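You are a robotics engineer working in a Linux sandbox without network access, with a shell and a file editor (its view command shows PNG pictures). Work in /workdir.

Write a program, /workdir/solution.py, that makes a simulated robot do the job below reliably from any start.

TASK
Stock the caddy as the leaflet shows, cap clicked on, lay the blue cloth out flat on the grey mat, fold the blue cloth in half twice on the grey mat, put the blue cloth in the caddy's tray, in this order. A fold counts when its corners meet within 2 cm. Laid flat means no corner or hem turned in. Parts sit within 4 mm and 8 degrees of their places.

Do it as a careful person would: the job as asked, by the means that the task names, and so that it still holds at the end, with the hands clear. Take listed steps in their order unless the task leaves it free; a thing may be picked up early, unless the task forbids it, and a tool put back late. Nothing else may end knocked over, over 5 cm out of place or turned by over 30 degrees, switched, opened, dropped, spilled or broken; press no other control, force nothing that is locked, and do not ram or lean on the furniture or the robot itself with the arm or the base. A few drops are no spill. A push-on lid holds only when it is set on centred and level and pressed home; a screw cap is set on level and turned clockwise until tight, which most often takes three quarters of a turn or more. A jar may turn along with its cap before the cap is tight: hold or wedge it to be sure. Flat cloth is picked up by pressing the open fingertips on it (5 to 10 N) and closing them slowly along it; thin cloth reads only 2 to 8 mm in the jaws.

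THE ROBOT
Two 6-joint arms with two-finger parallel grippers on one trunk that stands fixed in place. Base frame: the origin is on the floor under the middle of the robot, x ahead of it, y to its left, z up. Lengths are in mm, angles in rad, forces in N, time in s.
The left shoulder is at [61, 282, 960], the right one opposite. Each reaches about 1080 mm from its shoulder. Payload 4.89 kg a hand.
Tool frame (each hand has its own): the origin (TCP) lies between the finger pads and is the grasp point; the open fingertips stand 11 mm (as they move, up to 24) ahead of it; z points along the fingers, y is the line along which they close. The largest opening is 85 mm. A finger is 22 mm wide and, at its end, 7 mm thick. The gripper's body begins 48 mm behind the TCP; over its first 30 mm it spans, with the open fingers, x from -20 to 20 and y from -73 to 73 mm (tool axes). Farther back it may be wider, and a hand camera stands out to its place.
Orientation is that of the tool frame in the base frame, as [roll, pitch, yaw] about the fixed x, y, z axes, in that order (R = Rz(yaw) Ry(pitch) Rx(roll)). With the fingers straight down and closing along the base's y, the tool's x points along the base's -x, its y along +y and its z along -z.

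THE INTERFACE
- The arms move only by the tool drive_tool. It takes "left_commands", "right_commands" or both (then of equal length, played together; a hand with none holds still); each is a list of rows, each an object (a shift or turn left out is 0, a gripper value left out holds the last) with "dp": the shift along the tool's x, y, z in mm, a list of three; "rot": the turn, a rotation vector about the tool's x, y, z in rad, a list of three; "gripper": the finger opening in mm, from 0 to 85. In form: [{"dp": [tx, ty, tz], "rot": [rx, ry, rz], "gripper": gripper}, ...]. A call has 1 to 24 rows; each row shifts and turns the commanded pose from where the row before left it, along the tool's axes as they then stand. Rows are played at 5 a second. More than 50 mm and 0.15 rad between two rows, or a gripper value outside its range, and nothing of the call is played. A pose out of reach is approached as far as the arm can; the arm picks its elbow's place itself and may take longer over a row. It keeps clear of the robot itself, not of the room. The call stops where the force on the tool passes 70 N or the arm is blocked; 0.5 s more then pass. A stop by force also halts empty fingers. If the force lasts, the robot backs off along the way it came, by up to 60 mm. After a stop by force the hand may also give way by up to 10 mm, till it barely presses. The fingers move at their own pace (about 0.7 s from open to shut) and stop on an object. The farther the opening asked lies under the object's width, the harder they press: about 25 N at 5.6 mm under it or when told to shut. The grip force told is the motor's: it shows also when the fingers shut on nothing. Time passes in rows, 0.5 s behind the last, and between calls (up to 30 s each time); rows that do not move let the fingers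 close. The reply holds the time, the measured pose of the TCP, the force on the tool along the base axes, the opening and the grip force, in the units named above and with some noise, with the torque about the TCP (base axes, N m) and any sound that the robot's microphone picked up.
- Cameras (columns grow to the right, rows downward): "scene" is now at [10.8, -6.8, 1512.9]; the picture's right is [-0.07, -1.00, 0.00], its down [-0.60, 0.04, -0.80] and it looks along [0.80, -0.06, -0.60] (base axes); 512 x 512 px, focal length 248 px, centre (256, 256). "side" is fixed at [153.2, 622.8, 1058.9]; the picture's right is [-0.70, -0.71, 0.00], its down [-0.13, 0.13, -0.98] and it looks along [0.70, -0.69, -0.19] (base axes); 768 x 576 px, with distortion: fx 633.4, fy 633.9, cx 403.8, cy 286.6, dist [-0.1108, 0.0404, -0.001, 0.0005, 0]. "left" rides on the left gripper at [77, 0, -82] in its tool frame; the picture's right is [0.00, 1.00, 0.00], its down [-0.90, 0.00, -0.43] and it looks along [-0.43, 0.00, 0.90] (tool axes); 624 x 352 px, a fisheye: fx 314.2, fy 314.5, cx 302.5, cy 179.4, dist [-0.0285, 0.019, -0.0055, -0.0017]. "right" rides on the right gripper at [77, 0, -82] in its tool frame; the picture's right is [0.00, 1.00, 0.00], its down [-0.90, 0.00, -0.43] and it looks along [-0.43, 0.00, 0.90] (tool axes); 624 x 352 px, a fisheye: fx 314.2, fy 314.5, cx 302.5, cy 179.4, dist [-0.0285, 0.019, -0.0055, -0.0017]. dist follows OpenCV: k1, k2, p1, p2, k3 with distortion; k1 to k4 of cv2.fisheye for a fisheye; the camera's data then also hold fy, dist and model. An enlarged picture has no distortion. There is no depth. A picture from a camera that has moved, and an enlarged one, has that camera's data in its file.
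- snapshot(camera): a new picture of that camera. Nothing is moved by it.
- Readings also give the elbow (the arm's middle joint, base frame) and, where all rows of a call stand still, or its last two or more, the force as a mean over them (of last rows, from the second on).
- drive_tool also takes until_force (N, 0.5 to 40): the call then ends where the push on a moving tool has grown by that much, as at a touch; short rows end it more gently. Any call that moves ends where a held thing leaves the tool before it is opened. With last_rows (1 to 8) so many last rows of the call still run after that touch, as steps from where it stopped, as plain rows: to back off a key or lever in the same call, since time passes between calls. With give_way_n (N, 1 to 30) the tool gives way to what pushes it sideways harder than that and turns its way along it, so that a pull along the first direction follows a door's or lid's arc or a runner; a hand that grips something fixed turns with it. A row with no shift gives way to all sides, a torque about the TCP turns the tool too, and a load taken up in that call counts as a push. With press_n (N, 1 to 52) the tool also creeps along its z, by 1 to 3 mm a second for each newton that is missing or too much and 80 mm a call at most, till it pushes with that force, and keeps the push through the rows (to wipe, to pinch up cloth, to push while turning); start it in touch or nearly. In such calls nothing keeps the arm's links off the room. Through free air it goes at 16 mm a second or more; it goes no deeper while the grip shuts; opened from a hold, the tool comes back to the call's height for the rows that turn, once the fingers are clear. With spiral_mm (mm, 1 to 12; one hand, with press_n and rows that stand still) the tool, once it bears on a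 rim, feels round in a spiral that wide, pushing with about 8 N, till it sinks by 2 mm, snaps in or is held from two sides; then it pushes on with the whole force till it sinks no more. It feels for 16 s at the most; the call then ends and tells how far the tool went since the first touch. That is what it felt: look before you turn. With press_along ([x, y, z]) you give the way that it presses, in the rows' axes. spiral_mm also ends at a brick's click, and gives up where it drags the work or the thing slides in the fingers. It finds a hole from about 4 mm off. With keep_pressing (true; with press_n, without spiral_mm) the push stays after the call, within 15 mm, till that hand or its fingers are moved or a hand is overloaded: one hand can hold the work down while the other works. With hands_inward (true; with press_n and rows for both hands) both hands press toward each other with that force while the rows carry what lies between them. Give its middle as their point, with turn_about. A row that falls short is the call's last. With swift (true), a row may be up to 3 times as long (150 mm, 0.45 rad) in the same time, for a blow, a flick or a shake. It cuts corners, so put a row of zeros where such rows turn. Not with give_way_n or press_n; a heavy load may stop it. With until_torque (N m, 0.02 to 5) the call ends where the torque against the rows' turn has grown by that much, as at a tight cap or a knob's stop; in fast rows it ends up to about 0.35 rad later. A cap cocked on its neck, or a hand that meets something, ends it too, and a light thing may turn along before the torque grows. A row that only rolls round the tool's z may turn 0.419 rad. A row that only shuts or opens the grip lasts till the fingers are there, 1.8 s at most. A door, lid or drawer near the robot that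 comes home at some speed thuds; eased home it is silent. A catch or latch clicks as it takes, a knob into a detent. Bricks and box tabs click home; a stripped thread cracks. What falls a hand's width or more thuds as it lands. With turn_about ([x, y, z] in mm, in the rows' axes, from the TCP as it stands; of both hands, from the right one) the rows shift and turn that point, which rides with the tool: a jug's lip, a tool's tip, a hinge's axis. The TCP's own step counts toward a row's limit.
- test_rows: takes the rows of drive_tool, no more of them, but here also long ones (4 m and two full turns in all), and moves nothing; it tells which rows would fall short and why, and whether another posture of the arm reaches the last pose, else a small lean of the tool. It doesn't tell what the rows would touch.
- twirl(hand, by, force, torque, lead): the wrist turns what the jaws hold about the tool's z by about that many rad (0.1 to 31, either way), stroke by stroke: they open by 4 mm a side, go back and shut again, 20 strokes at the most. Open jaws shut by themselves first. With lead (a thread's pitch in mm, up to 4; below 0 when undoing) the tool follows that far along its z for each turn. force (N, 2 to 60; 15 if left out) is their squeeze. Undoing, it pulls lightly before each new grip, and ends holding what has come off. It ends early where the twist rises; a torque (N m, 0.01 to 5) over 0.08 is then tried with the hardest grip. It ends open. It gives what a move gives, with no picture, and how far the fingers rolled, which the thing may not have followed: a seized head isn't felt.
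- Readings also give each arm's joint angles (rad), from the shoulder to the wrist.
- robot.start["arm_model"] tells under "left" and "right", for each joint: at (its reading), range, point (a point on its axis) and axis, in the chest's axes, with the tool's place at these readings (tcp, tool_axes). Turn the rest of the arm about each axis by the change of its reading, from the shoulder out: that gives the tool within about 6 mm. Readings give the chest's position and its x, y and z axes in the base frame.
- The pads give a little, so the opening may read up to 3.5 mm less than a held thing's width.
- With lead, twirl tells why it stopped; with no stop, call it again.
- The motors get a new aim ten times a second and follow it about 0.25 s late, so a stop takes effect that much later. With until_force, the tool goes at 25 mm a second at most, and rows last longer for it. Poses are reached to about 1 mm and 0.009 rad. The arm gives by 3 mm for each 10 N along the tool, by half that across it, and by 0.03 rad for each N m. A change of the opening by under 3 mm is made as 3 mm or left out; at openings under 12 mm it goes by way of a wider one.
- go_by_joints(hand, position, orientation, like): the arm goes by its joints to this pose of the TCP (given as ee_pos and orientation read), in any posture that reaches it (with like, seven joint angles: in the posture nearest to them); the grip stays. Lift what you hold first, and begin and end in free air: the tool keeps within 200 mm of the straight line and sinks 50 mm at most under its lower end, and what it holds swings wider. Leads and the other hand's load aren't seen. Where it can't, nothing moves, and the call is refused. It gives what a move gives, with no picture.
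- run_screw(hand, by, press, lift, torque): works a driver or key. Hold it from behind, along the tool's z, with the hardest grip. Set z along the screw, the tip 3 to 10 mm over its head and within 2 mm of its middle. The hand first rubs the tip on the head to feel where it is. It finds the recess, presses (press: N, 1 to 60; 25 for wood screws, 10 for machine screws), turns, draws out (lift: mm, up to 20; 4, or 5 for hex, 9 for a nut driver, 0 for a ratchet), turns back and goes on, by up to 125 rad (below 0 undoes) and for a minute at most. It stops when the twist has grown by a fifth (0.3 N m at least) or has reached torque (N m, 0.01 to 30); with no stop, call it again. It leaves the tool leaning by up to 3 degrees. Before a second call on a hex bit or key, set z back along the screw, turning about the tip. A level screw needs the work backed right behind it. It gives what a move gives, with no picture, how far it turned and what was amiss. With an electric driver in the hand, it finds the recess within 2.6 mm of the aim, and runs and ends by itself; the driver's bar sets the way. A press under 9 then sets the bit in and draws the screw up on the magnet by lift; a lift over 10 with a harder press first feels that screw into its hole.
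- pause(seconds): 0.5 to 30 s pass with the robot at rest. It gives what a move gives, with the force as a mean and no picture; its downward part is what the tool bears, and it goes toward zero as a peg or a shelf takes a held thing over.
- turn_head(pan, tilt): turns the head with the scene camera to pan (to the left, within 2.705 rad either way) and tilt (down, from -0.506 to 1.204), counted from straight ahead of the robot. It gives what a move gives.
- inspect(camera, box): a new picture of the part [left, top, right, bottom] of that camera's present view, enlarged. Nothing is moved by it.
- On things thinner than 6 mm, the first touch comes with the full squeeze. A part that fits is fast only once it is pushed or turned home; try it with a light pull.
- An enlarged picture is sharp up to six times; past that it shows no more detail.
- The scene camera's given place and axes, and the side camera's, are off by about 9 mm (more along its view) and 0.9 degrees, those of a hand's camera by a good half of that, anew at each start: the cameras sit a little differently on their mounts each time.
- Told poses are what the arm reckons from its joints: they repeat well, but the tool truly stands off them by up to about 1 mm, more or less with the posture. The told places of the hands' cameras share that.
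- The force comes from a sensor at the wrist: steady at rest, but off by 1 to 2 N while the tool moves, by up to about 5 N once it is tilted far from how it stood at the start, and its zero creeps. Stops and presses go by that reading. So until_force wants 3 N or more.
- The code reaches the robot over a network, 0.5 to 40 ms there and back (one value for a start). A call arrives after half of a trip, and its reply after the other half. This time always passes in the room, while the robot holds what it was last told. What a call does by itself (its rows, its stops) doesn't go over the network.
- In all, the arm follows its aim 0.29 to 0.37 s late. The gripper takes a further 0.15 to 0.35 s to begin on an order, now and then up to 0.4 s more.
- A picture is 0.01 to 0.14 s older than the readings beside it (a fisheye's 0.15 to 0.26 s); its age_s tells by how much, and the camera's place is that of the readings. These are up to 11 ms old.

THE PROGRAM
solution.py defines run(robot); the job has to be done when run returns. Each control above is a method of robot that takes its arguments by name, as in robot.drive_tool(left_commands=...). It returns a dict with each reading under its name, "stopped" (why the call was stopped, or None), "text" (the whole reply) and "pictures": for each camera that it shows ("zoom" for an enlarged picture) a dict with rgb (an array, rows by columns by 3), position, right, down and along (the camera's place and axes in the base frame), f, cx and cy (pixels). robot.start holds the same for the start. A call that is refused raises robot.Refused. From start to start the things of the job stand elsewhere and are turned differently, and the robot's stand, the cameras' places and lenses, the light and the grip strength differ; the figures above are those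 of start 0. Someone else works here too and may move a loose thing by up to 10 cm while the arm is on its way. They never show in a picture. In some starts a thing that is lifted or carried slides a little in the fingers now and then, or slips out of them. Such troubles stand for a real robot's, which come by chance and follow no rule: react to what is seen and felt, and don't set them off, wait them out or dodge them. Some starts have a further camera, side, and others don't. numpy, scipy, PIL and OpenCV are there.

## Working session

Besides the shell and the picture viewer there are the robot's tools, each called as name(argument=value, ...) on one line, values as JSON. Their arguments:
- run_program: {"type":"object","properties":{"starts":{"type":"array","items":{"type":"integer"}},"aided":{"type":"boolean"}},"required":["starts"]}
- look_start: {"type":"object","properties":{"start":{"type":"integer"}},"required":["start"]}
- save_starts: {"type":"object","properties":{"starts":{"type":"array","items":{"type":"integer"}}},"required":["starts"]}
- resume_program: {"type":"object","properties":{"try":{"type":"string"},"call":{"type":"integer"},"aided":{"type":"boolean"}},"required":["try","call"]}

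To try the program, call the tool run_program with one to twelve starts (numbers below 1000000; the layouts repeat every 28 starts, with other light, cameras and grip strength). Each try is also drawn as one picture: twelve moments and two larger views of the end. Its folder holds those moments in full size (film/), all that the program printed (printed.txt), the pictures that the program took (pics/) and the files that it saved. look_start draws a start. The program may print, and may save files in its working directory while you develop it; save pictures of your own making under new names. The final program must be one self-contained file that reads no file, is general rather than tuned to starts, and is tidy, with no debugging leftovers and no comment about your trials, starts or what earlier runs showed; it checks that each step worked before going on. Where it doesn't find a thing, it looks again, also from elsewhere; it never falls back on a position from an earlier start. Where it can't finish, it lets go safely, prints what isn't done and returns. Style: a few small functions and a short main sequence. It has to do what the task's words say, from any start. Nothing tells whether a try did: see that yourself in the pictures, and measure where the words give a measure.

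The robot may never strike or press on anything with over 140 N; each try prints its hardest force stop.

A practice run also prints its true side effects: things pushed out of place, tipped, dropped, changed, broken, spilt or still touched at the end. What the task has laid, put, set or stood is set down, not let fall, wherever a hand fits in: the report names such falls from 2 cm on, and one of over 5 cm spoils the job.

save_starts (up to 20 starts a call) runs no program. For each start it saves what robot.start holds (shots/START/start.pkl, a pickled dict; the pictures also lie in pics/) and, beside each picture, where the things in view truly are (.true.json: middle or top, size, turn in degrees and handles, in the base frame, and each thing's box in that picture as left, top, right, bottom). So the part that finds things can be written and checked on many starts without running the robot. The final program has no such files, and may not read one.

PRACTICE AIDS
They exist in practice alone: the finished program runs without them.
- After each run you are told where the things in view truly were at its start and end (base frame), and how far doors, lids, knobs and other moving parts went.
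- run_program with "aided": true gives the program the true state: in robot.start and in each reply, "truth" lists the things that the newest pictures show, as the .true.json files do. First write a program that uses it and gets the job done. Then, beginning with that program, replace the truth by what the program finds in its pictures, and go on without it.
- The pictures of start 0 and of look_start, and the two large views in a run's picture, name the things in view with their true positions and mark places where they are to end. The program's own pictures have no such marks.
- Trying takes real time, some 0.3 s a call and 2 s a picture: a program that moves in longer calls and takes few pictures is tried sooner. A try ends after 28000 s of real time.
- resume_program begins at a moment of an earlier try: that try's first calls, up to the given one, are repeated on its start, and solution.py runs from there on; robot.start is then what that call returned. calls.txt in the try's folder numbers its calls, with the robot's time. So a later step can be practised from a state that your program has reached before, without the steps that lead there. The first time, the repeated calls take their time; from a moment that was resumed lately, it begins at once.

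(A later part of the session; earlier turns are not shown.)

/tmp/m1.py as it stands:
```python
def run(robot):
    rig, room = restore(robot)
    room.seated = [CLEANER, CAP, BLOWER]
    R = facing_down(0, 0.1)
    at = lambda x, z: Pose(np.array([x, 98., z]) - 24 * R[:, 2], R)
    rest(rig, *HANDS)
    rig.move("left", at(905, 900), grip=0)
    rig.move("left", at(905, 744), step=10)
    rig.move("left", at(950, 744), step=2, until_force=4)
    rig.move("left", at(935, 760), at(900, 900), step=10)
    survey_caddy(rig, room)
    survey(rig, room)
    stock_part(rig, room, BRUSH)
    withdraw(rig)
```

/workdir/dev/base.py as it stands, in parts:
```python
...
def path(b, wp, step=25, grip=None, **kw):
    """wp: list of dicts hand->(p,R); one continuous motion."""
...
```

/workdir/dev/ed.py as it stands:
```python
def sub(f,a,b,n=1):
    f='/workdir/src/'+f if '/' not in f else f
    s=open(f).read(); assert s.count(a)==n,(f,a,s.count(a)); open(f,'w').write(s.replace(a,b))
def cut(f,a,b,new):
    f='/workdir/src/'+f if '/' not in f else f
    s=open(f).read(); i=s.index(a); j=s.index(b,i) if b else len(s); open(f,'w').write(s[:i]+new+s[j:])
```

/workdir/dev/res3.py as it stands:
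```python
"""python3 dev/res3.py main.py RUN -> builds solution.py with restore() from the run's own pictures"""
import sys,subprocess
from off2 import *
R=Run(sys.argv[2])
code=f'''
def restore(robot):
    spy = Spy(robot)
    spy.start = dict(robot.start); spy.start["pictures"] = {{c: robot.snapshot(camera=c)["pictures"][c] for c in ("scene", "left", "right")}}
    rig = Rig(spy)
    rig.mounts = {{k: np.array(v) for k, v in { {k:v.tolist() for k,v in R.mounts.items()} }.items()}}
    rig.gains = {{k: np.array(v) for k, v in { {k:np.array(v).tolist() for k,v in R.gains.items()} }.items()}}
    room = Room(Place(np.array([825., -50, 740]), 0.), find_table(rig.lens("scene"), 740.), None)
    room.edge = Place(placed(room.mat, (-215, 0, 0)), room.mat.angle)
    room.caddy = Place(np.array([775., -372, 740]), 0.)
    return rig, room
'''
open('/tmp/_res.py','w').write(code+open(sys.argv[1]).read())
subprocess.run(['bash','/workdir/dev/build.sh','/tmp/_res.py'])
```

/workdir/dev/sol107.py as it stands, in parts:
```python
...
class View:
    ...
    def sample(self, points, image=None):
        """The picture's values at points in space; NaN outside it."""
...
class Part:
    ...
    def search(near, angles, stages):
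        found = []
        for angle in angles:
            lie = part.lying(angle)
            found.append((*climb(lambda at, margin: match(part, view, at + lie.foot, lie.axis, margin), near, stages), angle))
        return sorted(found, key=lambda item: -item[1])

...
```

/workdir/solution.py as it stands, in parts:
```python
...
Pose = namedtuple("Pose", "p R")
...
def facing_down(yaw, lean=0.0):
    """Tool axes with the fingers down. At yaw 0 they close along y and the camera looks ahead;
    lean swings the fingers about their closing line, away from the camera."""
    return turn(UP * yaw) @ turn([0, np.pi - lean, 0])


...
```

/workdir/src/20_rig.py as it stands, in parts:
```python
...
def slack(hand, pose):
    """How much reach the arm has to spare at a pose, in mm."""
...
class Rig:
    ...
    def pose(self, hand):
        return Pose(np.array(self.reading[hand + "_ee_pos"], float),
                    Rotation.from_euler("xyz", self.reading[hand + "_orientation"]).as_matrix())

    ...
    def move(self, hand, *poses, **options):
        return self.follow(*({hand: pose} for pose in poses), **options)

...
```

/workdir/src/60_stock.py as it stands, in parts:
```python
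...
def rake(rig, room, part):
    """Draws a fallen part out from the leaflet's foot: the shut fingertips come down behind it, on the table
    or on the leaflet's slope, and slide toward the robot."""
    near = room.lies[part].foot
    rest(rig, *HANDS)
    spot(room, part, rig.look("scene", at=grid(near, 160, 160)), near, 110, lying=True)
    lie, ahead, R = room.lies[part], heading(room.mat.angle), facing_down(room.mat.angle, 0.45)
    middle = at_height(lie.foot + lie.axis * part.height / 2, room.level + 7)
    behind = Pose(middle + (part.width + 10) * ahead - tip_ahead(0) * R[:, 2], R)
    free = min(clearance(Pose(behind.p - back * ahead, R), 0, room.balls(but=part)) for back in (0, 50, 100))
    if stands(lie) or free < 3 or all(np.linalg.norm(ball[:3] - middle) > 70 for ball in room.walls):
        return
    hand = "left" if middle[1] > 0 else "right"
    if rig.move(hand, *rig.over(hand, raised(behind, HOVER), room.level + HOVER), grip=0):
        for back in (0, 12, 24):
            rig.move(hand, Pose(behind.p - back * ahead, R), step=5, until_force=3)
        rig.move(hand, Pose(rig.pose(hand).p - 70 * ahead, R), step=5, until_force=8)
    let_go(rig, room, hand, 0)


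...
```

resume_program(try="105_start5027", call=280, aided=true)

```text
start 5027: the program ran to its end; ended at 858 s after 153 calls; force stops 0; side effects: none; picture: runs/109_start5027/film.png
truly, at the start (base frame, mm): screen cleaner middle [866.0, 301.0, 786.0], turned -108.0 degrees; dust blower middle [1015.0, 248.0, 796.0], turned -104.0 degrees; lens brush middle [935.0, 163.0, 787.0], turned -90.0 degrees; swab tube middle [852.0, 244.0, 781.0], turned -81.0 degrees; sprayer cap middle [862.0, 166.0, 753.0], turned -72.0 degrees; blue cloth middle [756.0, 256.0, 757.0], its own corners [[801.0, 354.0, 741.0], [755.0, 279.0, 741.0], [644.0, 172.0, 741.0], [820.0, 243.0, 741.0]], 21% lying open; grey mat top [825.0, -50.0, 740.0], turned -90.0 degrees; caddy's tray top [775.0, -372.0, 744.0], turned -90.0 degrees; screen care caddy middle [800.0, -372.0, 753.0], turned -90.0 degrees
truly, at the end (base frame, mm): screen cleaner middle [907.0, -291.0, 790.0], turned -108.0 degrees; dust blower middle [910.0, -353.0, 800.0], turned -139.0 degrees; lens brush middle [908.0, -409.0, 791.0], turned -35.0 degrees; swab tube middle [852.0, 244.0, 781.0], turned -81.0 degrees; sprayer cap middle [907.0, -291.0, 829.0], turned -74.0 degrees; blue cloth middle [756.0, 256.0, 757.0], its own corners [[801.0, 354.0, 741.0], [755.0, 279.0, 741.0], [644.0, 172.0, 741.0], [820.0, 243.0, 741.0]], 21% lying open; grey mat top [825.0, -50.0, 740.0], turned -90.0 degrees; caddy's tray top [775.0, -372.0, 744.0], turned -90.0 degrees; screen care caddy middle [800.0, -372.0, 753.0], turned -90.0 degrees
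```

```bash
cd /workdir; cut -c1-220 runs/109_start5027/printed.txt | grep -E "spot.*brush|grasp|stand|home" | head -60
```

```text
(no output)
```

View /workdir/runs/109_start5027/film.png

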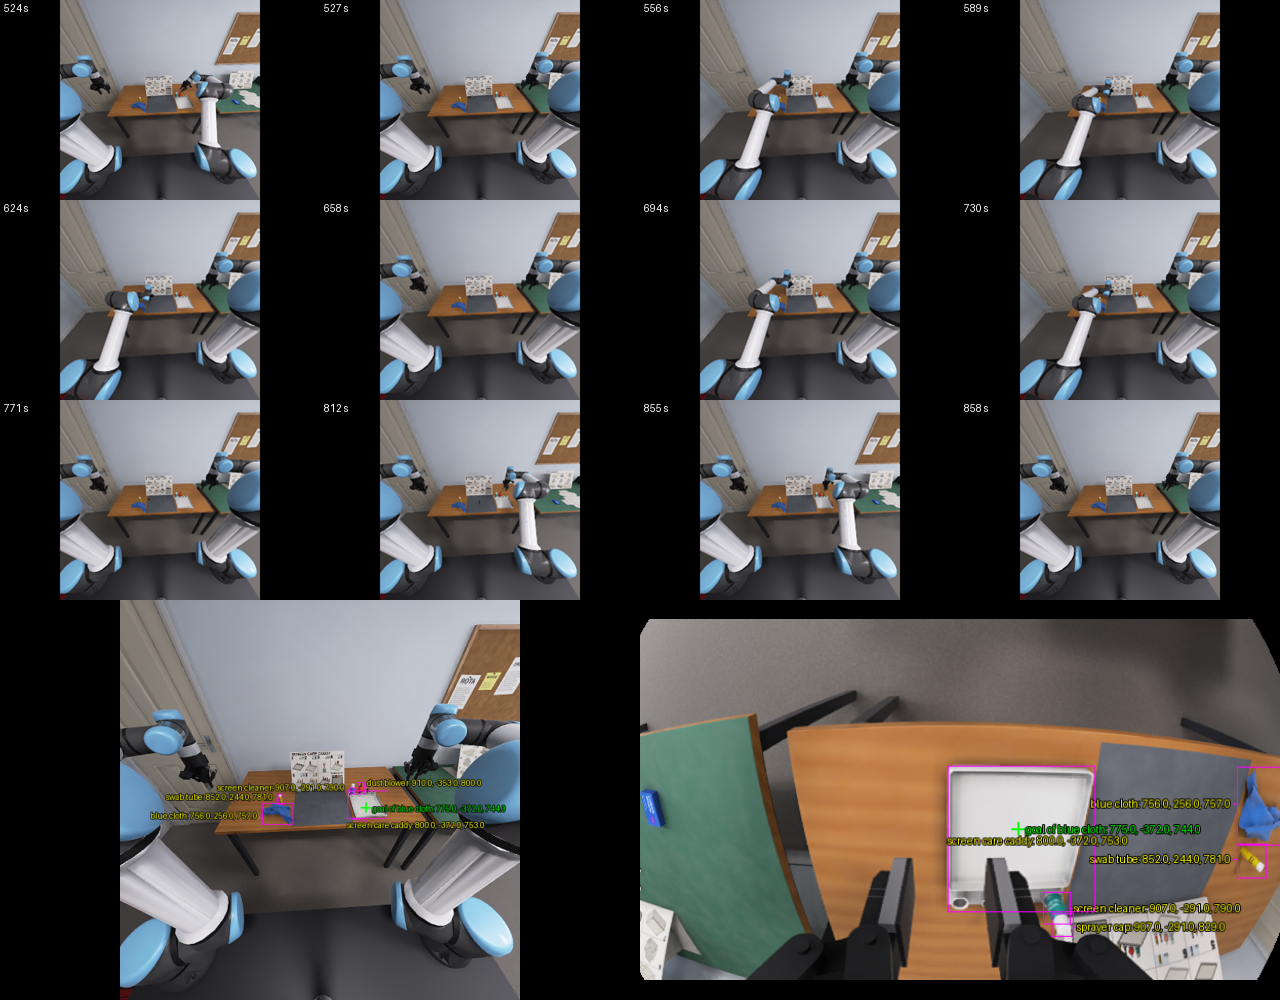

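```bash
cd /workdir; head -c 1500 runs/109_start5027/printed.txt; ls runs/109_start5027 runs/108_start5027; wc -l runs/10[89]_start5027/calls.txt; grep -c "until_force.: 3" runs/10[89]_start5027/calls.txt; tail -150 runs/109_start5027/calls.txt | cut -c1-150 | head -110
```

```text
runs/108_start5027:
calls.txt
film
film.png
log.txt
pics
printed.txt
solution.py

runs/109_start5027:
calls.txt
film
film.png
log.txt
pics
printed.txt
solution.py
  406 runs/108_start5027/calls.txt
  433 runs/109_start5027/calls.txt
  839 total
runs/108_start5027/calls.txt:0
runs/109_start5027/calls.txt:0
284 531.5 s drive_tool
285 535.4 s drive_tool
286 540.7 s drive_tool
287 545.0 s drive_tool
288 548.9 s drive_tool
289 548.9 s inspect
290 549.2 s inspect
291 550.5 s inspect
292 555.6 s drive_tool
293 561.2 s drive_tool
294 562.4 s drive_tool
295 564.4 s drive_tool
296 568.8 s drive_tool
297 569.8 s drive_tool
298 572.3 s drive_tool
299 573.6 s drive_tool
300 576.8 s drive_tool
301 576.9 s inspect
302 577.2 s inspect
303 579.0 s inspect
304 583.4 s drive_tool
305 588.9 s drive_tool
306 590.1 s drive_tool
307 592.1 s drive_tool
308 595.6 s drive_tool
309 596.6 s drive_tool
310 599.1 s drive_tool
311 600.4 s drive_tool
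312 603.9 s drive_tool
313 604.0 s inspect
314 604.3 s inspect
315 605.7 s inspect
316 610.9 s drive_tool
317 616.5 s drive_tool
318 617.6 s drive_tool
319 619.6 s drive_tool
320 624.0 s drive_tool
321 625.0 s drive_tool
322 627.7 s drive_tool
323 631.0 s drive_tool
324 631.0 s inspect
325 631.3 s inspect
326 633.2 s inspect
327 638.6 s drive_tool
328 644.3 s drive_tool
329 645.6 s drive_tool
330 647.3 s drive_tool
331 651.7 s drive_tool
332 652.8 s drive_tool
333 655.2 s drive_tool
334 658.5 s drive_tool
335 658.5 s inspect
336 658.8 s inspect
337 660.0 s inspect
338 665.4 s drive_tool
339 671.2 s drive_tool
340 672.1 s drive_tool
341 674.1 s drive_tool
342 678.4 s drive_tool
343 679.5 s drive_tool
344 682.0 s drive_tool
345 683.2 s drive_tool
346 686.5 s drive_tool
347 686.5 s inspect
348 687.0 s inspect
349 688.3 s inspect
350 693.6 s drive_tool
351 699.5 s drive_tool
352 700.4 s drive_tool
353 702.4 s drive_tool
354 706.8 s drive_tool
355 707.8 s drive_tool
356 710.3 s drive_tool
357 711.5 s drive_tool
358 714.8 s drive_tool
359 714.8 s inspect
360 715.3 s inspect
361 716.6 s inspect
362 721.7 s drive_tool
363 728.1 s drive_tool
364 729.2 s drive_tool
365 730.3 s drive_tool
366 732.0 s drive_tool
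367 735.5 s drive_tool
368 736.6 s drive_tool
369 739.0 s drive_tool
370 740.3 s drive_tool
371 743.7 s drive_tool
372 743.7 s inspect
373 744.0 s inspect
374 745.3 s inspect
375 749.6 s drive_tool
376 755.0 s drive_tool
377 756.6 s drive_tool
378 758.2 s drive_tool
379 759.5 s drive_tool
380 763.0 s drive_tool
381 764.0 s drive_tool
382 766.7 s drive_tool
383 767.9 s drive_tool
384 771.2 s drive_tool
385 771.2 s inspect
386 771.6 s inspect
387 777.5 s drive_tool
388 778.8 s drive_tool
389 778.8 s snapshot
390 778.9 s inspect
391 780.7 s drive_tool
392 782.0 s drive_tool
393 787.4 s drive_tool
```

```bash
cd /workdir; cut -c1-230 runs/109_start5027/log.txt | grep -vE "swab|caddy" | head -130
```

```text
1 531.5 drive left=13 l[903.2, 99.1, 924.2] F[0.3, 0.5, -0.4] w0.0 g29.3
      T leaflet [[1071.0, -37.0, 873.0], 0]
2 535.4 drive left=16 l[902.6, 97.2, 768.7] F[0.4, 0.3, 0.8] w0.0 g29.5
3 540.7 drive left=23 until_force=4 l[946.4, 97.9, 768.0] F[-0.7, 0.0, 0.5] w0.0 g29.6
      T lens brush [[966.0, 99.0, 748.0], 89]
      T leaflet [[1073.0, -38.0, 873.0], 0]
4 545.0 drive left=18 l[898.1, 97.8, 923.5] F[0.5, 0.0, 0.1] w0.0 g29.8
5 548.9 drive left=12 l[601.0, 480.7, 1100.0] F[0.7, 0.2, 0.4] w0.0 g30.0
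6 None inspe camera=scene box=[273, 223, 395, 288]
7 None inspe camera=scene box=[117, 228, 235, 296]
## spot lens brush ([967.84  89.65 747.  ], [-0.08  1.    0.  ]) 0.713
## spot lens brush ([984.09  98.15 740.  ], [0. 0. 1.]) 0.222
8 None inspe camera=scene box=[204, 229, 264, 289]
## spot lens brush ([964.67 146.87 747.  ], [ 0.04 -1.    0.  ]) 0.854
9 555.6 drive left=15 l[979.1, 97.9, 919.1] F[-0.5, 0.2, 1.6] w0.0 g29.6
10 561.2 drive left=24 until_force=3 l[978.8, 99.8, 806.2] F[0.3, 0.0, 0.6] w0.0 g29.8 !! stopped in row 24 (left hand): the force on the tool changed by as much as was asked; the commanded pose now l |  {'stopped in row 24 (left 
      T lens brush [[967.0, 99.0, 748.0], 89]
      T leaflet [[1074.0, -38.0, 873.0], 0]
11 562.4 drive left=8 until_force=3 l[978.2, 99.7, 800.9] F[-0.1, -0.1, 1.1] w0.0 g30.2 !! stopped in row 3 (left hand): the force on the tool changed by as much as was asked; the commanded pose now li |  {'stopped in row 3 (left 
      T leaflet [[1075.0, -38.0, 873.0], 0]
12 564.4 drive left=8 until_force=3 l[963.5, 100.0, 780.1] F[-1.1, 0.4, 1.2] w0.0 g30.3 !! stopped in row 8 (left hand): the force on the tool changed by as much as was asked; the commanded pose now li |  {'stopped in row 8 (left 
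13 568.8 drive left=14 until_force=8 l[893.9, 100.3, 780.1] F[-0.2, -0.2, 1.6] w0.0 g29.5
14 569.8 drive left=2 l[893.9, 100.3, 780.1] F[-0.2, -0.6, 1.4] w0.0 g29.4
15 572.3 drive left=9 l[892.7, 100.7, 889.3] F[-0.2, -0.2, 1.5] w0.0 g29.4
16 573.6 drive left=3 l[894.1, 100.6, 890.3] F[-0.3, -0.1, 1.6] w0.0 g29.2
17 576.8 drive left=13 l[599.8, 479.4, 1099.1] F[0.9, 0.0, 0.7] w0.0 g29.2
18 None inspe camera=scene box=[273, 223, 395, 288]
19 None inspe camera=scene box=[117, 228, 235, 296]
## spot lens brush ([968.34  89.4  747.  ], [-0.08  1.    0.  ]) 0.752
## spot lens brush ([986.09  98.15 740.  ], [0. 0. 1.]) 0.256
20 None inspe camera=scene box=[204, 229, 264, 289]
## spot lens brush ([965.42 146.87 747.  ], [ 0.04 -1.    0.  ]) 0.880
21 583.4 drive left=15 l[979.7, 100.5, 915.2] F[-0.2, -0.1, 1.3] w0.0 g29.8
22 588.9 drive left=24 until_force=3 l[980.4, 100.4, 804.9] F[-0.1, -0.1, 0.6] w0.0 g29.7 !! stopped in row 24 (left hand): the force on the tool changed by as much as was asked; the commanded pose now l |  {'stopped in row 24 (le
23 590.1 drive left=8 until_force=3 l[978.8, 100.5, 800.0] F[0.1, -0.5, 1.9] w0.0 g29.6 !! stopped in row 3 (left hand): the force on the tool changed by as much as was asked; the commanded pose now li |  {'stopped in row 3 (left 
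      T leaflet [[1076.0, -38.0, 873.0], 0]
24 592.1 drive left=8 until_force=3 l[964.8, 99.9, 780.9] F[-0.6, -0.7, 2.0] w0.0 g29.9 !! stopped in row 8 (left hand): the force on the tool changed by as much as was asked; the commanded pose now li |  {'stopped in row 8 (left 
25 595.6 drive left=14 until_force=8 l[895.0, 100.7, 780.2] F[0.1, -0.7, 1.1] w0.0 g29.2
26 596.6 drive left=2 l[895.1, 100.4, 780.2] F[-0.2, -0.7, 1.4] w0.0 g29.5
27 599.1 drive left=9 l[894.5, 100.9, 890.2] F[0.1, 0.1, 0.5] w0.0 g29.2
28 600.4 drive left=3 l[895.8, 100.9, 890.0] F[-0.4, -0.3, 1.0] w0.0 g29.7
29 603.9 drive left=13 l[598.6, 479.1, 1097.7] F[0.3, 0.1, 0.4] w0.0 g30.0
30 None inspe camera=scene box=[273, 223, 395, 288]
31 None inspe camera=scene box=[117, 228, 235, 296]
## spot lens brush ([968.34  89.9  747.  ], [-0.08  1.    0.  ]) 0.743
## spot lens brush ([970.09  96.9  740.  ], [0. 0. 1.]) 0.223
32 None inspe camera=scene box=[204, 229, 264, 289]
## spot lens brush ([965.67 146.62 747.  ], [ 0.04 -1.    0.  ]) 0.873
33 610.9 drive left=15 l[980.8, 101.1, 918.0] F[-0.6, -0.2, 1.2] w0.0 g29.3
34 616.5 drive left=24 until_force=3 l[980.7, 98.8, 801.3] F[-0.5, -0.2, 1.5] w0.0 g29.3 !! stopped in row 24 (left hand): the force on the tool changed by as much as was asked; the commanded pose now l |  {'stopped in row 24 (lef
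      T leaflet [[1076.0, -39.0, 873.0], 0]
35 617.6 drive left=7 until_force=3 l[979.3, 99.1, 798.0] F[0.3, -0.4, 1.5] w0.0 g29.8 !! stopped in row 3 (left hand): the force on the tool changed by as much as was asked; the commanded pose now li |  {'stopped in row 3 (left h
      T leaflet [[1077.0, -39.0, 873.0], 0]
36 619.6 drive left=8 until_force=3 l[964.7, 99.2, 780.5] F[-0.6, -0.6, 1.1] w0.0 g29.5 !! stopped in row 7 (left hand): the force on the tool changed by as much as was asked; the commanded pose now li |  {'stopped in row 7 (left 
37 624.0 drive left=14 until_force=8 l[895.1, 98.7, 779.8] F[0.0, -0.5, 1.7] w0.0 g30.1
38 625.0 drive left=2 l[895.1, 98.7, 779.7] F[-0.1, -0.1, 1.8] w0.0 g29.6
39 627.7 drive left=10 l[894.9, 98.6, 890.3] F[0.0, 0.1, 1.4] w0.0 g29.2
40 631.0 drive left=13 l[597.5, 480.3, 1097.9] F[0.2, 0.7, 0.2] w0.0 g29.3
41 None inspe camera=scene box=[273, 223, 395, 288]
42 None inspe camera=scene box=[117, 228, 235, 296]
## spot lens brush ([968.21  89.34 747.  ], [-0.06  1.    0.  ]) 0.746
## spot lens brush ([970.46  97.09 740.  ], [0. 0. 1.]) 0.204
43 None inspe camera=scene box=[204, 229, 264, 289]
## spot lens brush ([965.54 146.8  747.  ], [ 0.04 -1.    0.  ]) 0.874
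44 638.6 drive left=15 l[980.6, 99.8, 918.2] F[-0.6, -0.4, 1.2] w0.0 g29.5
45 644.3 drive left=24 until_force=3 l[980.3, 99.6, 799.1] F[-0.7, -0.6, 1.4] w0.0 g29.8 !! stopped in row 24 (left hand): the force on the tool changed by as much as was asked; the commanded pose now l |  {'stopped in row 24 (lef
46 645.6 drive left=7 until_force=3 l[977.4, 99.9, 793.9] F[-0.3, -0.3, 1.5] w0.0 g29.3 !! stopped in row 4 (left hand): the force on the tool changed by as much as was asked; the commanded pose now li |  {'stopped in row 4 (left 
47 647.3 drive left=7 until_force=3 l[967.4, 99.1, 781.1] F[-0.8, -0.6, 2.3] w0.0 g29.3 !! stopped in row 6 (left hand): the force on the tool changed by as much as was asked; the commanded pose now li |  {'stopped in row 6 (left 
      T lens brush [[968.0, 99.0, 748.0], 89]
48 651.7 drive left=14 until_force=8 l[896.8, 98.8, 780.3] F[0.2, -0.5, 1.6] w0.0 g28.9
      T lens brush [[967.0, 99.0, 748.0], 89]
49 652.8 drive left=2 l[896.7, 98.9, 780.3] F[0.1, -0.5, 1.6] w0.0 g29.4
50 655.2 drive left=9 l[896.9, 98.8, 889.9] F[-0.1, -0.1, 0.9] w0.0 g29.9
51 658.5 drive left=13 l[601.4, 480.9, 1099.9] F[-0.4, -0.2, 0.2] w0.0 g29.1
52 None inspe camera=scene box=[273, 223, 395, 288]
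53 None inspe camera=scene box=[117, 228, 235, 296]
## spot lens brush ([967.42  89.04 747.  ], [-0.04  1.    0.  ]) 0.751
## spot lens brush ([970.42  96.54 740.  ], [0. 0. 1.]) 0.201
54 None inspe camera=scene box=[204, 229, 264, 289]
## spot lens brush ([965.5 147.  747. ], [ 0.04 -1.    0.  ]) 0.885
55 665.4 drive left=15 l[982.2, 101.6, 918.0] F[-0.3, 0.0, 0.8] w0.0 g29.1
56 671.2 drive left=24 until_force=3 l[980.9, 99.4, 799.5] F[-0.6, -0.5, 0.9] w0.0 g29.2 !! stopped in row 24 (left hand): the force on the tool changed by as much as was asked; the commanded pose now l |  {'stopped in row 24 (lef
57 672.1 drive left=7 until_force=3 l[980.8, 99.4, 799.2] F[-0.4, -0.8, 1.1] w0.0 g29.3 !! stopped in row 2 (left hand): the force on the tool changed by as much as was asked; the commanded pose now li |  {'stopped in row 2 (left 
58 674.1 drive left=8 until_force=3 l[967.1, 99.8, 780.8] F[-0.9, -0.4, 2.4] w0.0 g29.9 !! stopped in row 7 (left hand): the force on the tool changed by as much as was asked; the commanded pose now li |  {'stopped in row 7 (left 
59 678.4 drive left=14 until_force=8 l[897.3, 99.7, 781.0] F[-0.2, -0.7, 1.7] w0.0 g29.9
60 679.5 drive left=2 l[897.3, 99.7, 781.1] F[-0.2, -0.6, 1.7] w0.0 g29.5
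61 682.0 drive left=9 l[896.2, 99.2, 889.6] F[-0.5, -0.5, 1.2] w0.0 g29.5
62 683.2 drive left=3 l[897.5, 99.9, 890.2] F[-0.3, -0.6, 1.1] w0.0 g29.5
63 686.5 drive left=13 l[600.5, 479.6, 1100.3] F[-0.2, 0.4, 0.1] w0.0 g29.5
64 None inspe camera=scene box=[273, 223, 395, 288]
65 None inspe camera=scene box=[117, 228, 235, 296]
## spot lens brush ([967.42  89.29 747.  ], [-0.04  1.    0.  ]) 0.753
## spot lens brush ([970.42  96.29 740.  ], [0. 0. 1.]) 0.196
66 None inspe camera=scene box=[204, 229, 264, 289]
## spot lens brush ([965.5  146.75 747.  ], [ 0.04 -1.    0.  ]) 0.865
67 693.6 drive left=15 l[980.6, 101.8, 916.4] F[-0.3, -0.2, 1.1] w0.0 g30.1
68 699.5 drive left=24 until_force=3 l[981.5, 99.6, 799.5] F[-0.2, -0.3, 1.1] w0.0 g29.9 !! stopped in row 24 (left hand): the force on the tool changed by as much as was asked; the commanded pose now l |  {'stopped in row 24 (lef
69 700.4 drive left=7 until_force=3 l[981.5, 99.6, 799.4] F[0.0, -0.4, 0.8] w0.0 g29.9 !! stopped in row 2 (left hand): the force on the tool changed by as much as was asked; the commanded pose now li |  {'stopped in row 2 (left h
      T leaflet [[1078.0, -39.0, 873.0], 0]
70 702.4 drive left=8 until_force=3 l[966.9, 99.2, 780.8] F[-0.1, 0.1, 1.9] w0.0 g29.5 !! stopped in row 7 (left hand): the force on the tool changed by as much as was asked; the commanded pose now li |  {'stopped in row 7 (left h
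71 706.8 drive left=14 until_force=8 l[897.3, 99.9, 780.1] F[-0.1, -0.1, 1.0] w0.0 g29.9
72 707.8 drive left=2 l[897.3, 99.9, 780.1] F[-0.5, 0.1, 1.1] w0.0 g28.9
73 710.3 drive left=9 l[896.7, 100.1, 889.8] F[-0.3, -0.3, 1.1] w0.0 g29.9
74 711.5 drive left=3 l[897.6, 100.0, 889.6] F[-0.8, -0.2, 0.5] w0.0 g29.7
75 714.8 drive left=13 l[601.7, 480.5, 1099.3] F[0.2, -0.2, 0.0] w0.0 g29.4
76 None inspe camera=scene box=[273, 223, 395, 288]
77 None inspe camera=scene box=[117, 228, 235, 296]
## spot lens brush ([967.42  89.04 747.  ], [-0.04  1.    0.  ]) 0.747
## spot lens brush ([985.42  98.04 740.  ], [0. 0. 1.]) 0.206
78 None inspe camera=scene box=[204, 229, 264, 289]
## spot lens brush ([965.5 146.5 747. ], [ 0.04 -1.    0.  ]) 0.849
79 721.7 drive left=15 l[980.6, 102.4, 915.7] F[-0.2, -0.1, 1.1] w0.0 g29.7
80 728.1 drive left=24 until_force=3 l[979.6, 99.4, 798.0] F[-0.3, -0.3, 1.3] w0.0 g29.3
81 729.2 drive left=6 until_force=3 l[979.9, 99.7, 794.6] F[-0.2, -0.5, 0.9] w0.0 g29.2 !! stopped in row 3 (left hand): the force on the tool changed by as much as was asked; the commanded pose now li |  {'stopped in row 3 (left 
82 730.3 drive left=6 until_force=3 l[978.7, 99.7, 791.3] F[-0.6, -0.6, 0.9] w0.0 g29.5 !! stopped in row 3 (left hand): the force on the tool changed by as much as was asked; the commanded pose now li |  {'stopped in row 3 (left 
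      T leaflet [[1079.0, -39.0, 873.0], 0]
83 732.0 drive left=7 until_force=3 l[967.2, 99.2, 780.7] F[-0.4, -0.3, 1.0] w0.0 g29.4 !! stopped in row 6 (left hand): the force on the tool changed by as much as was asked; the commanded pose now li |  {'stopped in row 6 (left 
      T lens brush [[965.0, 99.0, 748.0], 89]
84 735.5 drive left=14 until_force=8 l[897.7, 99.3, 781.2] F[-0.1, -0.4, 1.4] w0.0 g29.6
      T lens brush [[961.0, 99.0, 748.0], 89]
85 736.6 drive left=2 l[897.7, 99.3, 780.9] F[-0.2, -0.3, 1.1] w0.0 g29.4
86 739.0 drive left=9 l[897.0, 98.7, 889.8] F[-0.5, -0.3, 0.9] w0.0 g29.0
87 740.3 drive left=3 l[898.0, 99.6, 889.7] F[-0.5, -0.1, 0.9] w0.0 g29.6
88 743.7 drive left=13 l[597.9, 478.2, 1101.5] F[0.2, 0.0, 0.3] w0.0 g28.8
89 None inspe camera=scene box=[273, 223, 395, 288]
90 None inspe camera=scene box=[117, 228, 235, 296]
## spot lens brush ([962.  90. 747.], [0. 1. 0.]) 0.742
## spot lens brush ([963.25  96.   740.  ], [0. 0. 1.]) 0.186
91 None inspe camera=scene box=[203, 229, 263, 289]
## spot lens brush ([962.25 146.5  747.  ], [-0. -1.  0.]) 0.689
```

```bash
cd /workdir; grep -n "def move" -A42 src/20_rig.py; grep -n "def drive" -A16 src/20_rig.py; grep -n "def facing_down" -A8 src/*.py; grep -n "press_n" src/*.py | cut -c1-200
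python3 - <<'PY'
import sys; sys.path.insert(0,'/workdir')
import solution as S, numpy as np
for x in (950,980,1020,1060):
  for y in (-250,-100,0,100,200):
    h='left' if y>0 else 'right'
    print(x,y,[round(float(S.slack(h,S.Pose(np.array([x,y,z*1.]),S.facing_down(0,l))))) for l in (0,0.15,0.45) for z in (770,920)])
PY
```

```text
115:    def move(self, hand, *poses, **options):
116-        return self.follow(*({hand: pose} for pose in poses), **options)
117-
118-    def grip(self, hands, opening):
119-        return self.drive({hand: [{"gripper": float(opening)}, {}] for hand in hands})
120-
121-    def over(self, hand, pose, level):
122-        """The way to a pose: up to a level, across, and down."""
123-        now = self.pose(hand)
124-        return [Pose(at_height(now.p, max(level, now.p[2])), now.R)][:int(now.p[2] < level - 5)] + \
125-               [Pose(at_height(pose.p, max(level, pose.p[2])), pose.R), pose][:1 + int(pose.p[2] < level - 5)]
126-
127-    def turn_head(self, pan, tilt):
128-        self.reading = self.robot.turn_head(pan=float(pan), tilt=float(tilt))
129-        self.look("scene")
130-
131-    def lens(self, camera):
132-        """The camera as it stands now, with its last picture."""
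133-        data = dict(self.lenses[camera])
134-        if camera in HANDS:
135-            then, now = self.seen_from[camera], self.pose(camera)
136-            R = now.R @ then.R.T
137-            data.update({key: R @ data[key] for key in ("right", "down", "along")})
138-            data["position"] = now.p + R @ (np.asarray(data["position"]) - then.p)
139-        return View(data, self.mounts[camera], self.gains[camera])
140-
141-    def look(self, camera, at=None):
142-        """A new picture; enlarged on the points `at`, if they are given."""
143-        if at is None:
144-            data = self.lenses[camera] = self.robot.snapshot(camera=camera)["pictures"][camera]
145-            if camera in HANDS:
146-                self.seen_from[camera] = self.pose(camera)
147-        else:
148-            lens = self.lens(camera)
149-            uv = lens.project(np.reshape(at, (-1, 3)))
150-            size = np.array(lens.rgb.shape[1::-1])
151-            low = np.clip(uv.min(0), 0, size - 60)
152-            box = np.r_[low, np.clip(uv.max(0), low + 60, size)]
153-            data = self.robot.inspect(camera=camera, box=[int(v) for v in box])["pictures"]["zoom"]
154-        return View(data, self.mounts[camera], self.gains[camera], self.fingers(camera) if camera in HANDS else ())
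81:    def drive(self, rows, **options):
82-        """Plays rows, given for each hand; tells whether they ran to their end."""
83-        count = len(next(iter(rows.values())))
84-        for k in range(0, count, 24):
85-            commands = {hand + "_commands": rows[hand][k:k + 24] for hand in rows}
86-            self.reading = self.robot.drive_tool(**commands, **options)
87-            self.sounds += str(self.reading.get("heard", ""))
88-            if self.reading["stopped"] or k + 24 < count and any("out of reach" in key for key in self.reading):
89-                return False
90-        return True
91-
92-    def follow(self, *goals, step=40.0, grip=None, exact=False, **options):
93-        """Moves through goals, each a pose for one or both hands; tells whether the last was reached."""
94-        now = {hand: self.pose(hand) for hand in goals[0]}
95-        rows = {hand: [] for hand in now}
96-        for goal in goals:
97-            count = 1
src/10_geometry.py:41:def facing_down(yaw, lean=0.0):
src/10_geometry.py-42-    """Tool axes with the fingers down. At yaw 0 they close along y and the camera looks ahead;
src/10_geometry.py-43-    lean swings the fingers about their closing line, away from the camera."""
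src/10_geometry.py-44-    return turn(UP * yaw) @ turn([0, np.pi - lean, 0])
src/10_geometry.py-45-
src/10_geometry.py-46-
src/10_geometry.py-47-def tipped(R, angle, toward):
src/10_geometry.py-48-    """Tool axes R with the fingers swung toward a level direction."""
src/10_geometry.py-49-    return turn(angle * np.cross(toward, UP)) @ R
src/60_stock.py:237:        rig.drive({hand: [{}, {}]}, press_n=9, spiral_mm=5)
src/75_cloth.py:77:            and rig.drive({hand: [{}] * 9 for hand in poses}, press_n=force))
src/75_cloth.py:91:        rig.drive({hand: [{"gripper": float(g)} for g in (*range(opening - 6, 4, -6), 0, 0)] for hand in hands}, press_n=7)
src/75_cloth.py:92:        rig.drive({hand: [{}] * 6 for hand in hands}, press_n=2)
src/75_cloth.py:127:    rig.drive({hand: [{}] * 7 for hand in hands}, press_n=5)
src/75_cloth.py:129:               for hand in hands}, press_n=5)
src/77_edge.py:16:                     for t, R in turns), step=16, press_n=4)
950 -250 [4, -19, 40, 19, 100, 87]
950 -100 [-36, -58, -2, -22, 55, 43]
950 0 [-74, -96, -42, -61, 13, 1]
950 100 [-36, -58, -2, -22, 55, 43]
950 200 [-7, -30, 29, 8, 88, 76]
980 -250 [-26, -48, 10, -10, 70, 58]
980 -100 [-64, -86, -30, -50, 27, 16]
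980 0 [-102, -123, -69, -88, -14, -25]
980 100 [-64, -86, -30, -50, 27, 16]
980 200 [-36, -58, -1, -21, 59, 47]
1020 -250 [-65, -87, -30, -49, 31, 19]
1020 -100 [-102, -123, -68, -87, -10, -22]
1020 0 [-139, -159, -106, -124, -50, -61]
1020 100 [-102, -123, -68, -87, -10, -22]
1020 200 [-75, -97, -40, -59, 20, 8]
1060 -250 [-105, -126, -69, -88, -9, -20]
1060 -100 [-141, -161, -106, -124, -48, -59]
1060 0 [-176, -195, -142, -160, -86, -97]
1060 100 [-141, -161, -106, -124, -48, -59]
1060 200 [-114, -135, -79, -98, -20, -30]
```

```bash
cd /workdir; python3 - <<'PY'
import sys; sys.path.insert(0,'dev')
from ed import sub
sub('src/60_stock.py','''        rig.move(hand, Pose(rig.pose(hand).p - 70 * ahead, R), step=5, until_force=8)
''','''        rig.move(hand, Pose(rig.pose(hand).p - 70 * ahead, R), step=4, press_n=4, press_along=(-R[2]).tolist())
''')
sub('src/60_stock.py','''on the table
    or on the leaflet's slope, and slide toward the robot."""''','''or on it
    where the leaflet leaves no room, and slide toward the robot under a light press."""''')
PY
sed -n 92,114p src/20_rig.py; sed -n 300,320p src/60_stock.py; python3 dev/res3.py /tmp/m1.py 105_start5027
```

```text
    def follow(self, *goals, step=40.0, grip=None, exact=False, **options):
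        """Moves through goals, each a pose for one or both hands; tells whether the last was reached."""
        now = {hand: self.pose(hand) for hand in goals[0]}
        rows = {hand: [] for hand in now}
        for goal in goals:
            count = 1
            for hand, pose in goal.items():
                angle = 20 * np.linalg.norm(row_between(now[hand], between(now[hand], pose, 0.05))["rot"])
                count = max(count, np.linalg.norm(pose.p - now[hand].p) / step, angle / 0.13)
            for hand, pose in goal.items():
                way = [between(now[hand], pose, t) for t in np.linspace(0, 1, int(np.ceil(count)) + 1)]
                rows[hand] += [row_between(a, b) for a, b in zip(way, way[1:])]
            now = goal
        for hand in rows:
            rows[hand] += [{}] * (3 if exact else 0)
            if grip is not None:
                rows[hand][0]["gripper"] = float(grip)
        if not self.drive(rows, **options):
            return False
        left = {hand: [row_between(self.pose(hand), pose), {}, {}] for hand, pose in now.items()}
        error = max(max(np.linalg.norm(row["dp"]), 100 * np.linalg.norm(row["rot"])) for row, _, _ in left.values())
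        return error < 8 and (not exact or error < 0.5 or self.drive(left))


def rake(rig, room, part):
    """Draws a fallen part out from the leaflet's foot: the shut fingertips come down behind it, or on it
    where the leaflet leaves no room, and slide toward the robot under a light press."""
    near = room.lies[part].foot
    rest(rig, *HANDS)
    spot(room, part, rig.look("scene", at=grid(near, 160, 160)), near, 110, lying=True)
    lie, ahead, R = room.lies[part], heading(room.mat.angle), facing_down(room.mat.angle, 0.45)
    middle = at_height(lie.foot + lie.axis * part.height / 2, room.level + 7)
    behind = Pose(middle + (part.width + 10) * ahead - tip_ahead(0) * R[:, 2], R)
    free = min(clearance(Pose(behind.p - back * ahead, R), 0, room.balls(but=part)) for back in (0, 50, 100))
    if stands(lie) or free < 3 or all(np.linalg.norm(ball[:3] - middle) > 70 for ball in room.walls):
        return
    hand = "left" if middle[1] > 0 else "right"
    if rig.move(hand, *rig.over(hand, raised(behind, HOVER), room.level + HOVER), grip=0):
        for back in (0, 12, 24):
            rig.move(hand, Pose(behind.p - back * ahead, R), step=5, until_force=3)
        rig.move(hand, Pose(rig.pose(hand).p - 70 * ahead, R), step=4, press_n=4, press_along=(-R[2]).tolist())
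    let_go(rig, room, hand, 0)


1979 solution.py
```

resume_program(try="105_start5027", call=280, aided=true)

```text
start 5027: the program ran to its end; ended at 758 s after 105 calls; force stops 0; side effects: none; picture: runs/110_start5027/film.png
truly, at the start (base frame, mm): screen cleaner middle [866.0, 301.0, 786.0], turned -108.0 degrees; dust blower middle [1015.0, 248.0, 796.0], turned -104.0 degrees; lens brush middle [935.0, 163.0, 787.0], turned -90.0 degrees; swab tube middle [852.0, 244.0, 781.0], turned -81.0 degrees; sprayer cap middle [862.0, 166.0, 753.0], turned -72.0 degrees; blue cloth middle [756.0, 256.0, 757.0], its own corners [[801.0, 354.0, 741.0], [755.0, 279.0, 741.0], [644.0, 172.0, 741.0], [820.0, 243.0, 741.0]], 21% lying open; grey mat top [825.0, -50.0, 740.0], turned -90.0 degrees; caddy's tray top [775.0, -372.0, 744.0], turned -90.0 degrees; screen care caddy middle [800.0, -372.0, 753.0], turned -90.0 degrees
truly, at the end (base frame, mm): screen cleaner middle [907.0, -291.0, 790.0], turned -108.0 degrees; dust blower middle [909.0, -353.0, 800.0], turned -139.0 degrees; lens brush middle [907.0, -409.0, 791.0], turned 20.0 degrees; swab tube middle [852.0, 244.0, 781.0], turned -81.0 degrees; sprayer cap middle [907.0, -291.0, 829.0], turned -74.0 degrees; blue cloth middle [756.0, 256.0, 757.0], its own corners [[801.0, 354.0, 741.0], [755.0, 279.0, 741.0], [644.0, 172.0, 741.0], [820.0, 243.0, 741.0]], 21% lying open; grey mat top [825.0, -50.0, 740.0], turned -90.0 degrees; caddy's tray top [774.0, -372.0, 744.0], turned -90.0 degrees; screen care caddy middle [799.0, -372.0, 753.0], turned -90.0 degrees
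```

```bash
cd /workdir; cut -c1-170 runs/110_start5027/log.txt | grep -E "force|press|T |spot lens|grasp" | grep -vE "swab|caddy" | head -90
```

```text
      T leaflet [[1071.0, -37.0, 873.0], 0]
3 541.6 drive left=23 until_force=4 l[946.8, 97.0, 768.3] F[-0.3, 1.0, -0.2] w0.0 g29.7
      T lens brush [[967.0, 99.0, 748.0], 89]
      T leaflet [[1073.0, -38.0, 873.0], 0]
## spot lens brush ([968.09  89.15 747.  ], [-0.08  1.    0.  ]) 0.715
## spot lens brush ([985.84  97.65 740.  ], [0. 0. 1.]) 0.221
## spot lens brush ([965.17 146.37 747.  ], [ 0.04 -1.    0.  ]) 0.848
10 562.9 drive left=24 until_force=3 l[982.3, 99.4, 810.3] F[0.2, -0.3, 1.2] w0.0 g29.3 !! stopped in row 24 (left hand): the force on the tool changed by as much as was 
      T leaflet [[1074.0, -38.0, 873.0], 0]
11 564.1 drive left=9 until_force=3 l[979.7, 99.5, 805.2] F[-0.3, 0.6, 0.9] w0.0 g29.4 !! stopped in row 4 (left hand): the force on the tool changed by as much as was as
      T leaflet [[1075.0, -38.0, 873.0], 0]
12 566.4 drive left=9 until_force=3 l[963.2, 99.3, 779.8] F[-0.7, -1.0, 2.2] w0.0 g29.4 !! stopped in row 9 (left hand): the force on the tool changed by as much as was a
      T lens brush [[968.0, 99.0, 748.0], 89]
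13 570.6 drive left=18 press_n=4 press_along=[0.4349655341112304, -0.0, 0.9004471023526764] l[893.4, 99.6, 769.7] F[-0.2, -0.2, 1.5] w0.0 g29.5
      T lens brush [[967.0, 99.0, 748.0], 89]
## spot lens brush ([968.59  88.9  747.  ], [-0.08  1.    0.  ]) 0.756
## spot lens brush ([986.09  98.4  740.  ], [0. 0. 1.]) 0.260
## spot lens brush ([965.67 146.37 747.  ], [ 0.04 -1.    0.  ]) 0.867
22 593.1 drive left=24 until_force=3 l[981.8, 99.1, 805.8] F[-0.3, -0.5, 1.3] w0.0 g28.8 !! stopped in row 24 (left hand): the force on the tool changed by as much as was
      T leaflet [[1076.0, -39.0, 873.0], 0]
23 594.5 drive left=8 until_force=3 l[978.2, 99.2, 796.6] F[-0.9, -0.1, 1.4] w0.0 g29.6 !! stopped in row 4 (left hand): the force on the tool changed by as much as was a
      T leaflet [[1077.0, -39.0, 873.0], 0]
24 596.4 drive left=8 until_force=3 l[965.9, 99.1, 780.6] F[-0.6, -0.6, 2.0] w0.0 g29.8 !! stopped in row 7 (left hand): the force on the tool changed by as much as was a
      T lens brush [[968.0, 99.0, 748.0], 89]
25 600.7 drive left=18 press_n=4 press_along=[0.4349655341112304, -0.0, 0.9004471023526764] l[896.8, 99.3, 770.1] F[-0.3, -0.1, 1.1] w0.0 g29.4
      T lens brush [[967.0, 99.0, 748.0], 89]
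## spot lens brush ([968.84  88.9  747.  ], [-0.08  1.    0.  ]) 0.751
## spot lens brush ([987.59  97.4  740.  ], [0. 0. 1.]) 0.230
## spot lens brush ([965.92 146.62 747.  ], [ 0.04 -1.    0.  ]) 0.889
34 622.9 drive left=24 until_force=3 l[981.6, 98.8, 800.9] F[-0.5, 0.2, 1.8] w0.0 g30.0 !! stopped in row 24 (left hand): the force on the tool changed by as much as was 
35 623.9 drive left=7 until_force=3 l[981.5, 98.8, 799.6] F[0.1, -0.1, 1.3] w0.0 g29.5 !! stopped in row 3 (left hand): the force on the tool changed by as much as was as
36 625.9 drive left=8 until_force=3 l[966.6, 99.6, 780.8] F[0.1, 0.0, 2.4] w0.0 g29.2 !! stopped in row 7 (left hand): the force on the tool changed by as much as was ask
37 630.1 drive left=18 press_n=4 press_along=[0.4349655341112304, -0.0, 0.9004471023526764] l[896.9, 99.8, 770.7] F[-0.2, -0.1, 1.3] w0.0 g30.0
      T lens brush [[964.0, 99.0, 748.0], 89]
## spot lens brush ([964.5  89.  747. ], [0. 1. 0.]) 0.751
## spot lens brush ([967.5  96.  740. ], [0. 0. 1.]) 0.167
## spot lens brush ([962.58 145.96 747.  ], [ 0.04 -1.    0.  ]) 0.908
45 652.9 drive left=24 until_force=3 l[978.4, 98.8, 797.1] F[-0.4, -0.9, 0.8] w0.0 g29.7
46 654.0 drive left=6 until_force=3 l[978.2, 97.3, 794.2] F[-0.5, -0.2, 1.4] w0.0 g29.7 !! stopped in row 3 (left hand): the force on the tool changed by as much as was a
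      T leaflet [[1079.0, -39.0, 873.0], 0]
47 656.0 drive left=6 until_force=3 l[968.1, 100.1, 771.8] F[-0.4, -0.5, 0.9] w0.0 g29.5 !! stopped in row 6 (left hand): the force on the tool changed by as much as was 
      T lens brush [[943.0, 99.0, 748.0], 89]
      T leaflet [[1079.0, -40.0, 873.0], 0]
48 657.2 drive left=3 until_force=3 l[953.9, 98.7, 768.6] F[0.0, -0.4, 1.5] w0.0 g29.6
      T lens brush [[941.0, 99.0, 748.0], 89]
49 661.5 drive left=18 press_n=4 press_along=[0.4349655341112304, -0.0, 0.9004471023526764] l[883.6, 98.8, 766.4] F[1.8, 0.1, 4.4] w0.0 g29.4
      T lens brush [[869.0, 105.0, 748.0], 89]
## spot lens brush ([874.88 152.25 747.  ], [-0.1  -0.99  0.  ]) 0.733
## spot lens brush ([874.13 144.25 740.  ], [0. 0. 1.]) 0.183
## spot lens brush ([881.28 152.52 747.  ], [-0.14 -0.99  0.  ]) 0.561
## grasp right lens brush [873.71  99.48 767.38] -1.713 [ 0.7   0.   -0.72]
62 686.7 drive right=24 until_force=8 r[873.7, 98.9, 772.6] F[0.3, 1.3, 0.3] w31.9 g0.0
63 688.1 drive right=4 until_force=8 r[873.7, 99.0, 767.8] F[-0.4, 0.7, 0.3] w31.9 g0.0
      T lens brush [[875.0, 104.0, 748.0], 89]
      T lens brush [[786.0, -30.0, 804.0], 2]
      T lens brush [[785.0, -30.0, 804.0], 2]
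      T lens brush [[786.0, -29.0, 805.0], 1]
      T lens brush [[784.0, -29.0, 804.0], 2]
70 701.9 drive right=12 until_force=4 r[779.4, -9.5, 791.9] F[0.2, -0.1, 1.5] w13.9 g39.7 !! stopped in row 6 (right hand): the force on the tool changed by as much as wa
      T lens brush [[785.0, -29.0, 787.0], 1]
      T lens brush [[786.0, -30.0, 787.0], 0]
## spot lens brush ([784.   -29.25 740.  ], [0. 0. 1.]) 0.707
## grasp right lens brush [784.   -29.25 796.  ] 1.571 [-0.  0. -1.]
83 726.6 drive right=22 until_force=8 r[783.9, -29.4, 796.1] F[0.0, -0.3, 0.2] w32.5 g0.1
      T lens brush [[784.0, -30.0, 787.0], 0]
      T lens brush [[813.0, -218.0, 802.0], 0]
      T lens brush [[815.0, -218.0, 801.0], 0]
      T lens brush [[838.0, -409.0, 801.0], 0]
      T lens brush [[907.0, -409.0, 831.0], 0]
      T lens brush [[908.0, -410.0, 831.0], 0]
      T lens brush [[907.0, -409.0, 831.0], 0]
      T lens brush [[908.0, -409.0, 831.0], 0]
97 749.0 drive right=17 until_force=8 r[907.0, -408.6, 800.3] F[0.5, 0.2, 1.9] w13.9 g39.8 !! stopped in row 11 (right hand): the force on the tool changed by as much as 
      T dust blower [[909.0, -353.0, 800.0], 0]
      T lens brush [[907.0, -409.0, 791.0], 0]
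```

```bash
cd /workdir; bash dev/final.sh; cp solution.py dev/sol111.py; rm -rf dev/old111; cp -r src dev/old111; diff dev/sol107.py solution.py; python3 - <<'PY'
import random,os,re
used={int(re.search(r'start(\d+)',d).group(1)) for d in os.listdir('/workdir/runs') if 'start' in d}
random.seed(111)
lay=list(range(28)); random.shuffle(lay); lay+= random.sample(range(28),8)
out=[]
for l in lay:
    while True:
        s=random.randrange(300,35000)*28+l
        if s not in used: break
    out.append(s)
print(out[:12],out[12:24],out[24:])
PY
```

```text
1881 lines; longest 142
1159,1160c1159,1163
<     """Draws a fallen part out from the leaflet's foot: the shut fingertips come down behind it, on the table
<     or on the leaflet's slope, and slide toward the robot."""
---
>     """Draws a fallen part out from the leaflet's foot: the shut fingertips come down behind it, or on it
>     where the leaflet leaves no room, and slide toward the robot under a light press."""
>     near = room.lies[part].foot
>     rest(rig, *HANDS)
>     spot(room, part, rig.look("scene", at=grid(near, 160, 160)), near, 110, lying=True)
1168d1170
<     rest(rig, *HANDS)
1172c1174
<         rig.move(hand, Pose(rig.pose(hand).p - 70 * ahead, R), step=5, until_force=8)
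---
>         rig.move(hand, Pose(rig.pose(hand).p - 70 * ahead, R), step=4, press_n=4, press_along=(-R[2]).tolist())
1188c1190
<             if part in room.lies:
---
>             if part in room.lies and not stands(room.lies[part]):
[630157, 852581, 403438, 633669, 444894, 926408, 40496, 49220, 780195, 931711, 560508, 916854] [894422, 907132, 205713, 294216, 30835, 317681, 905179, 845045, 38407, 681897, 382940, 822191] [278475, 294654, 721874, 884154, 10681, 402026, 244523, 271792, 506928, 684155, 95293, 838678]
```

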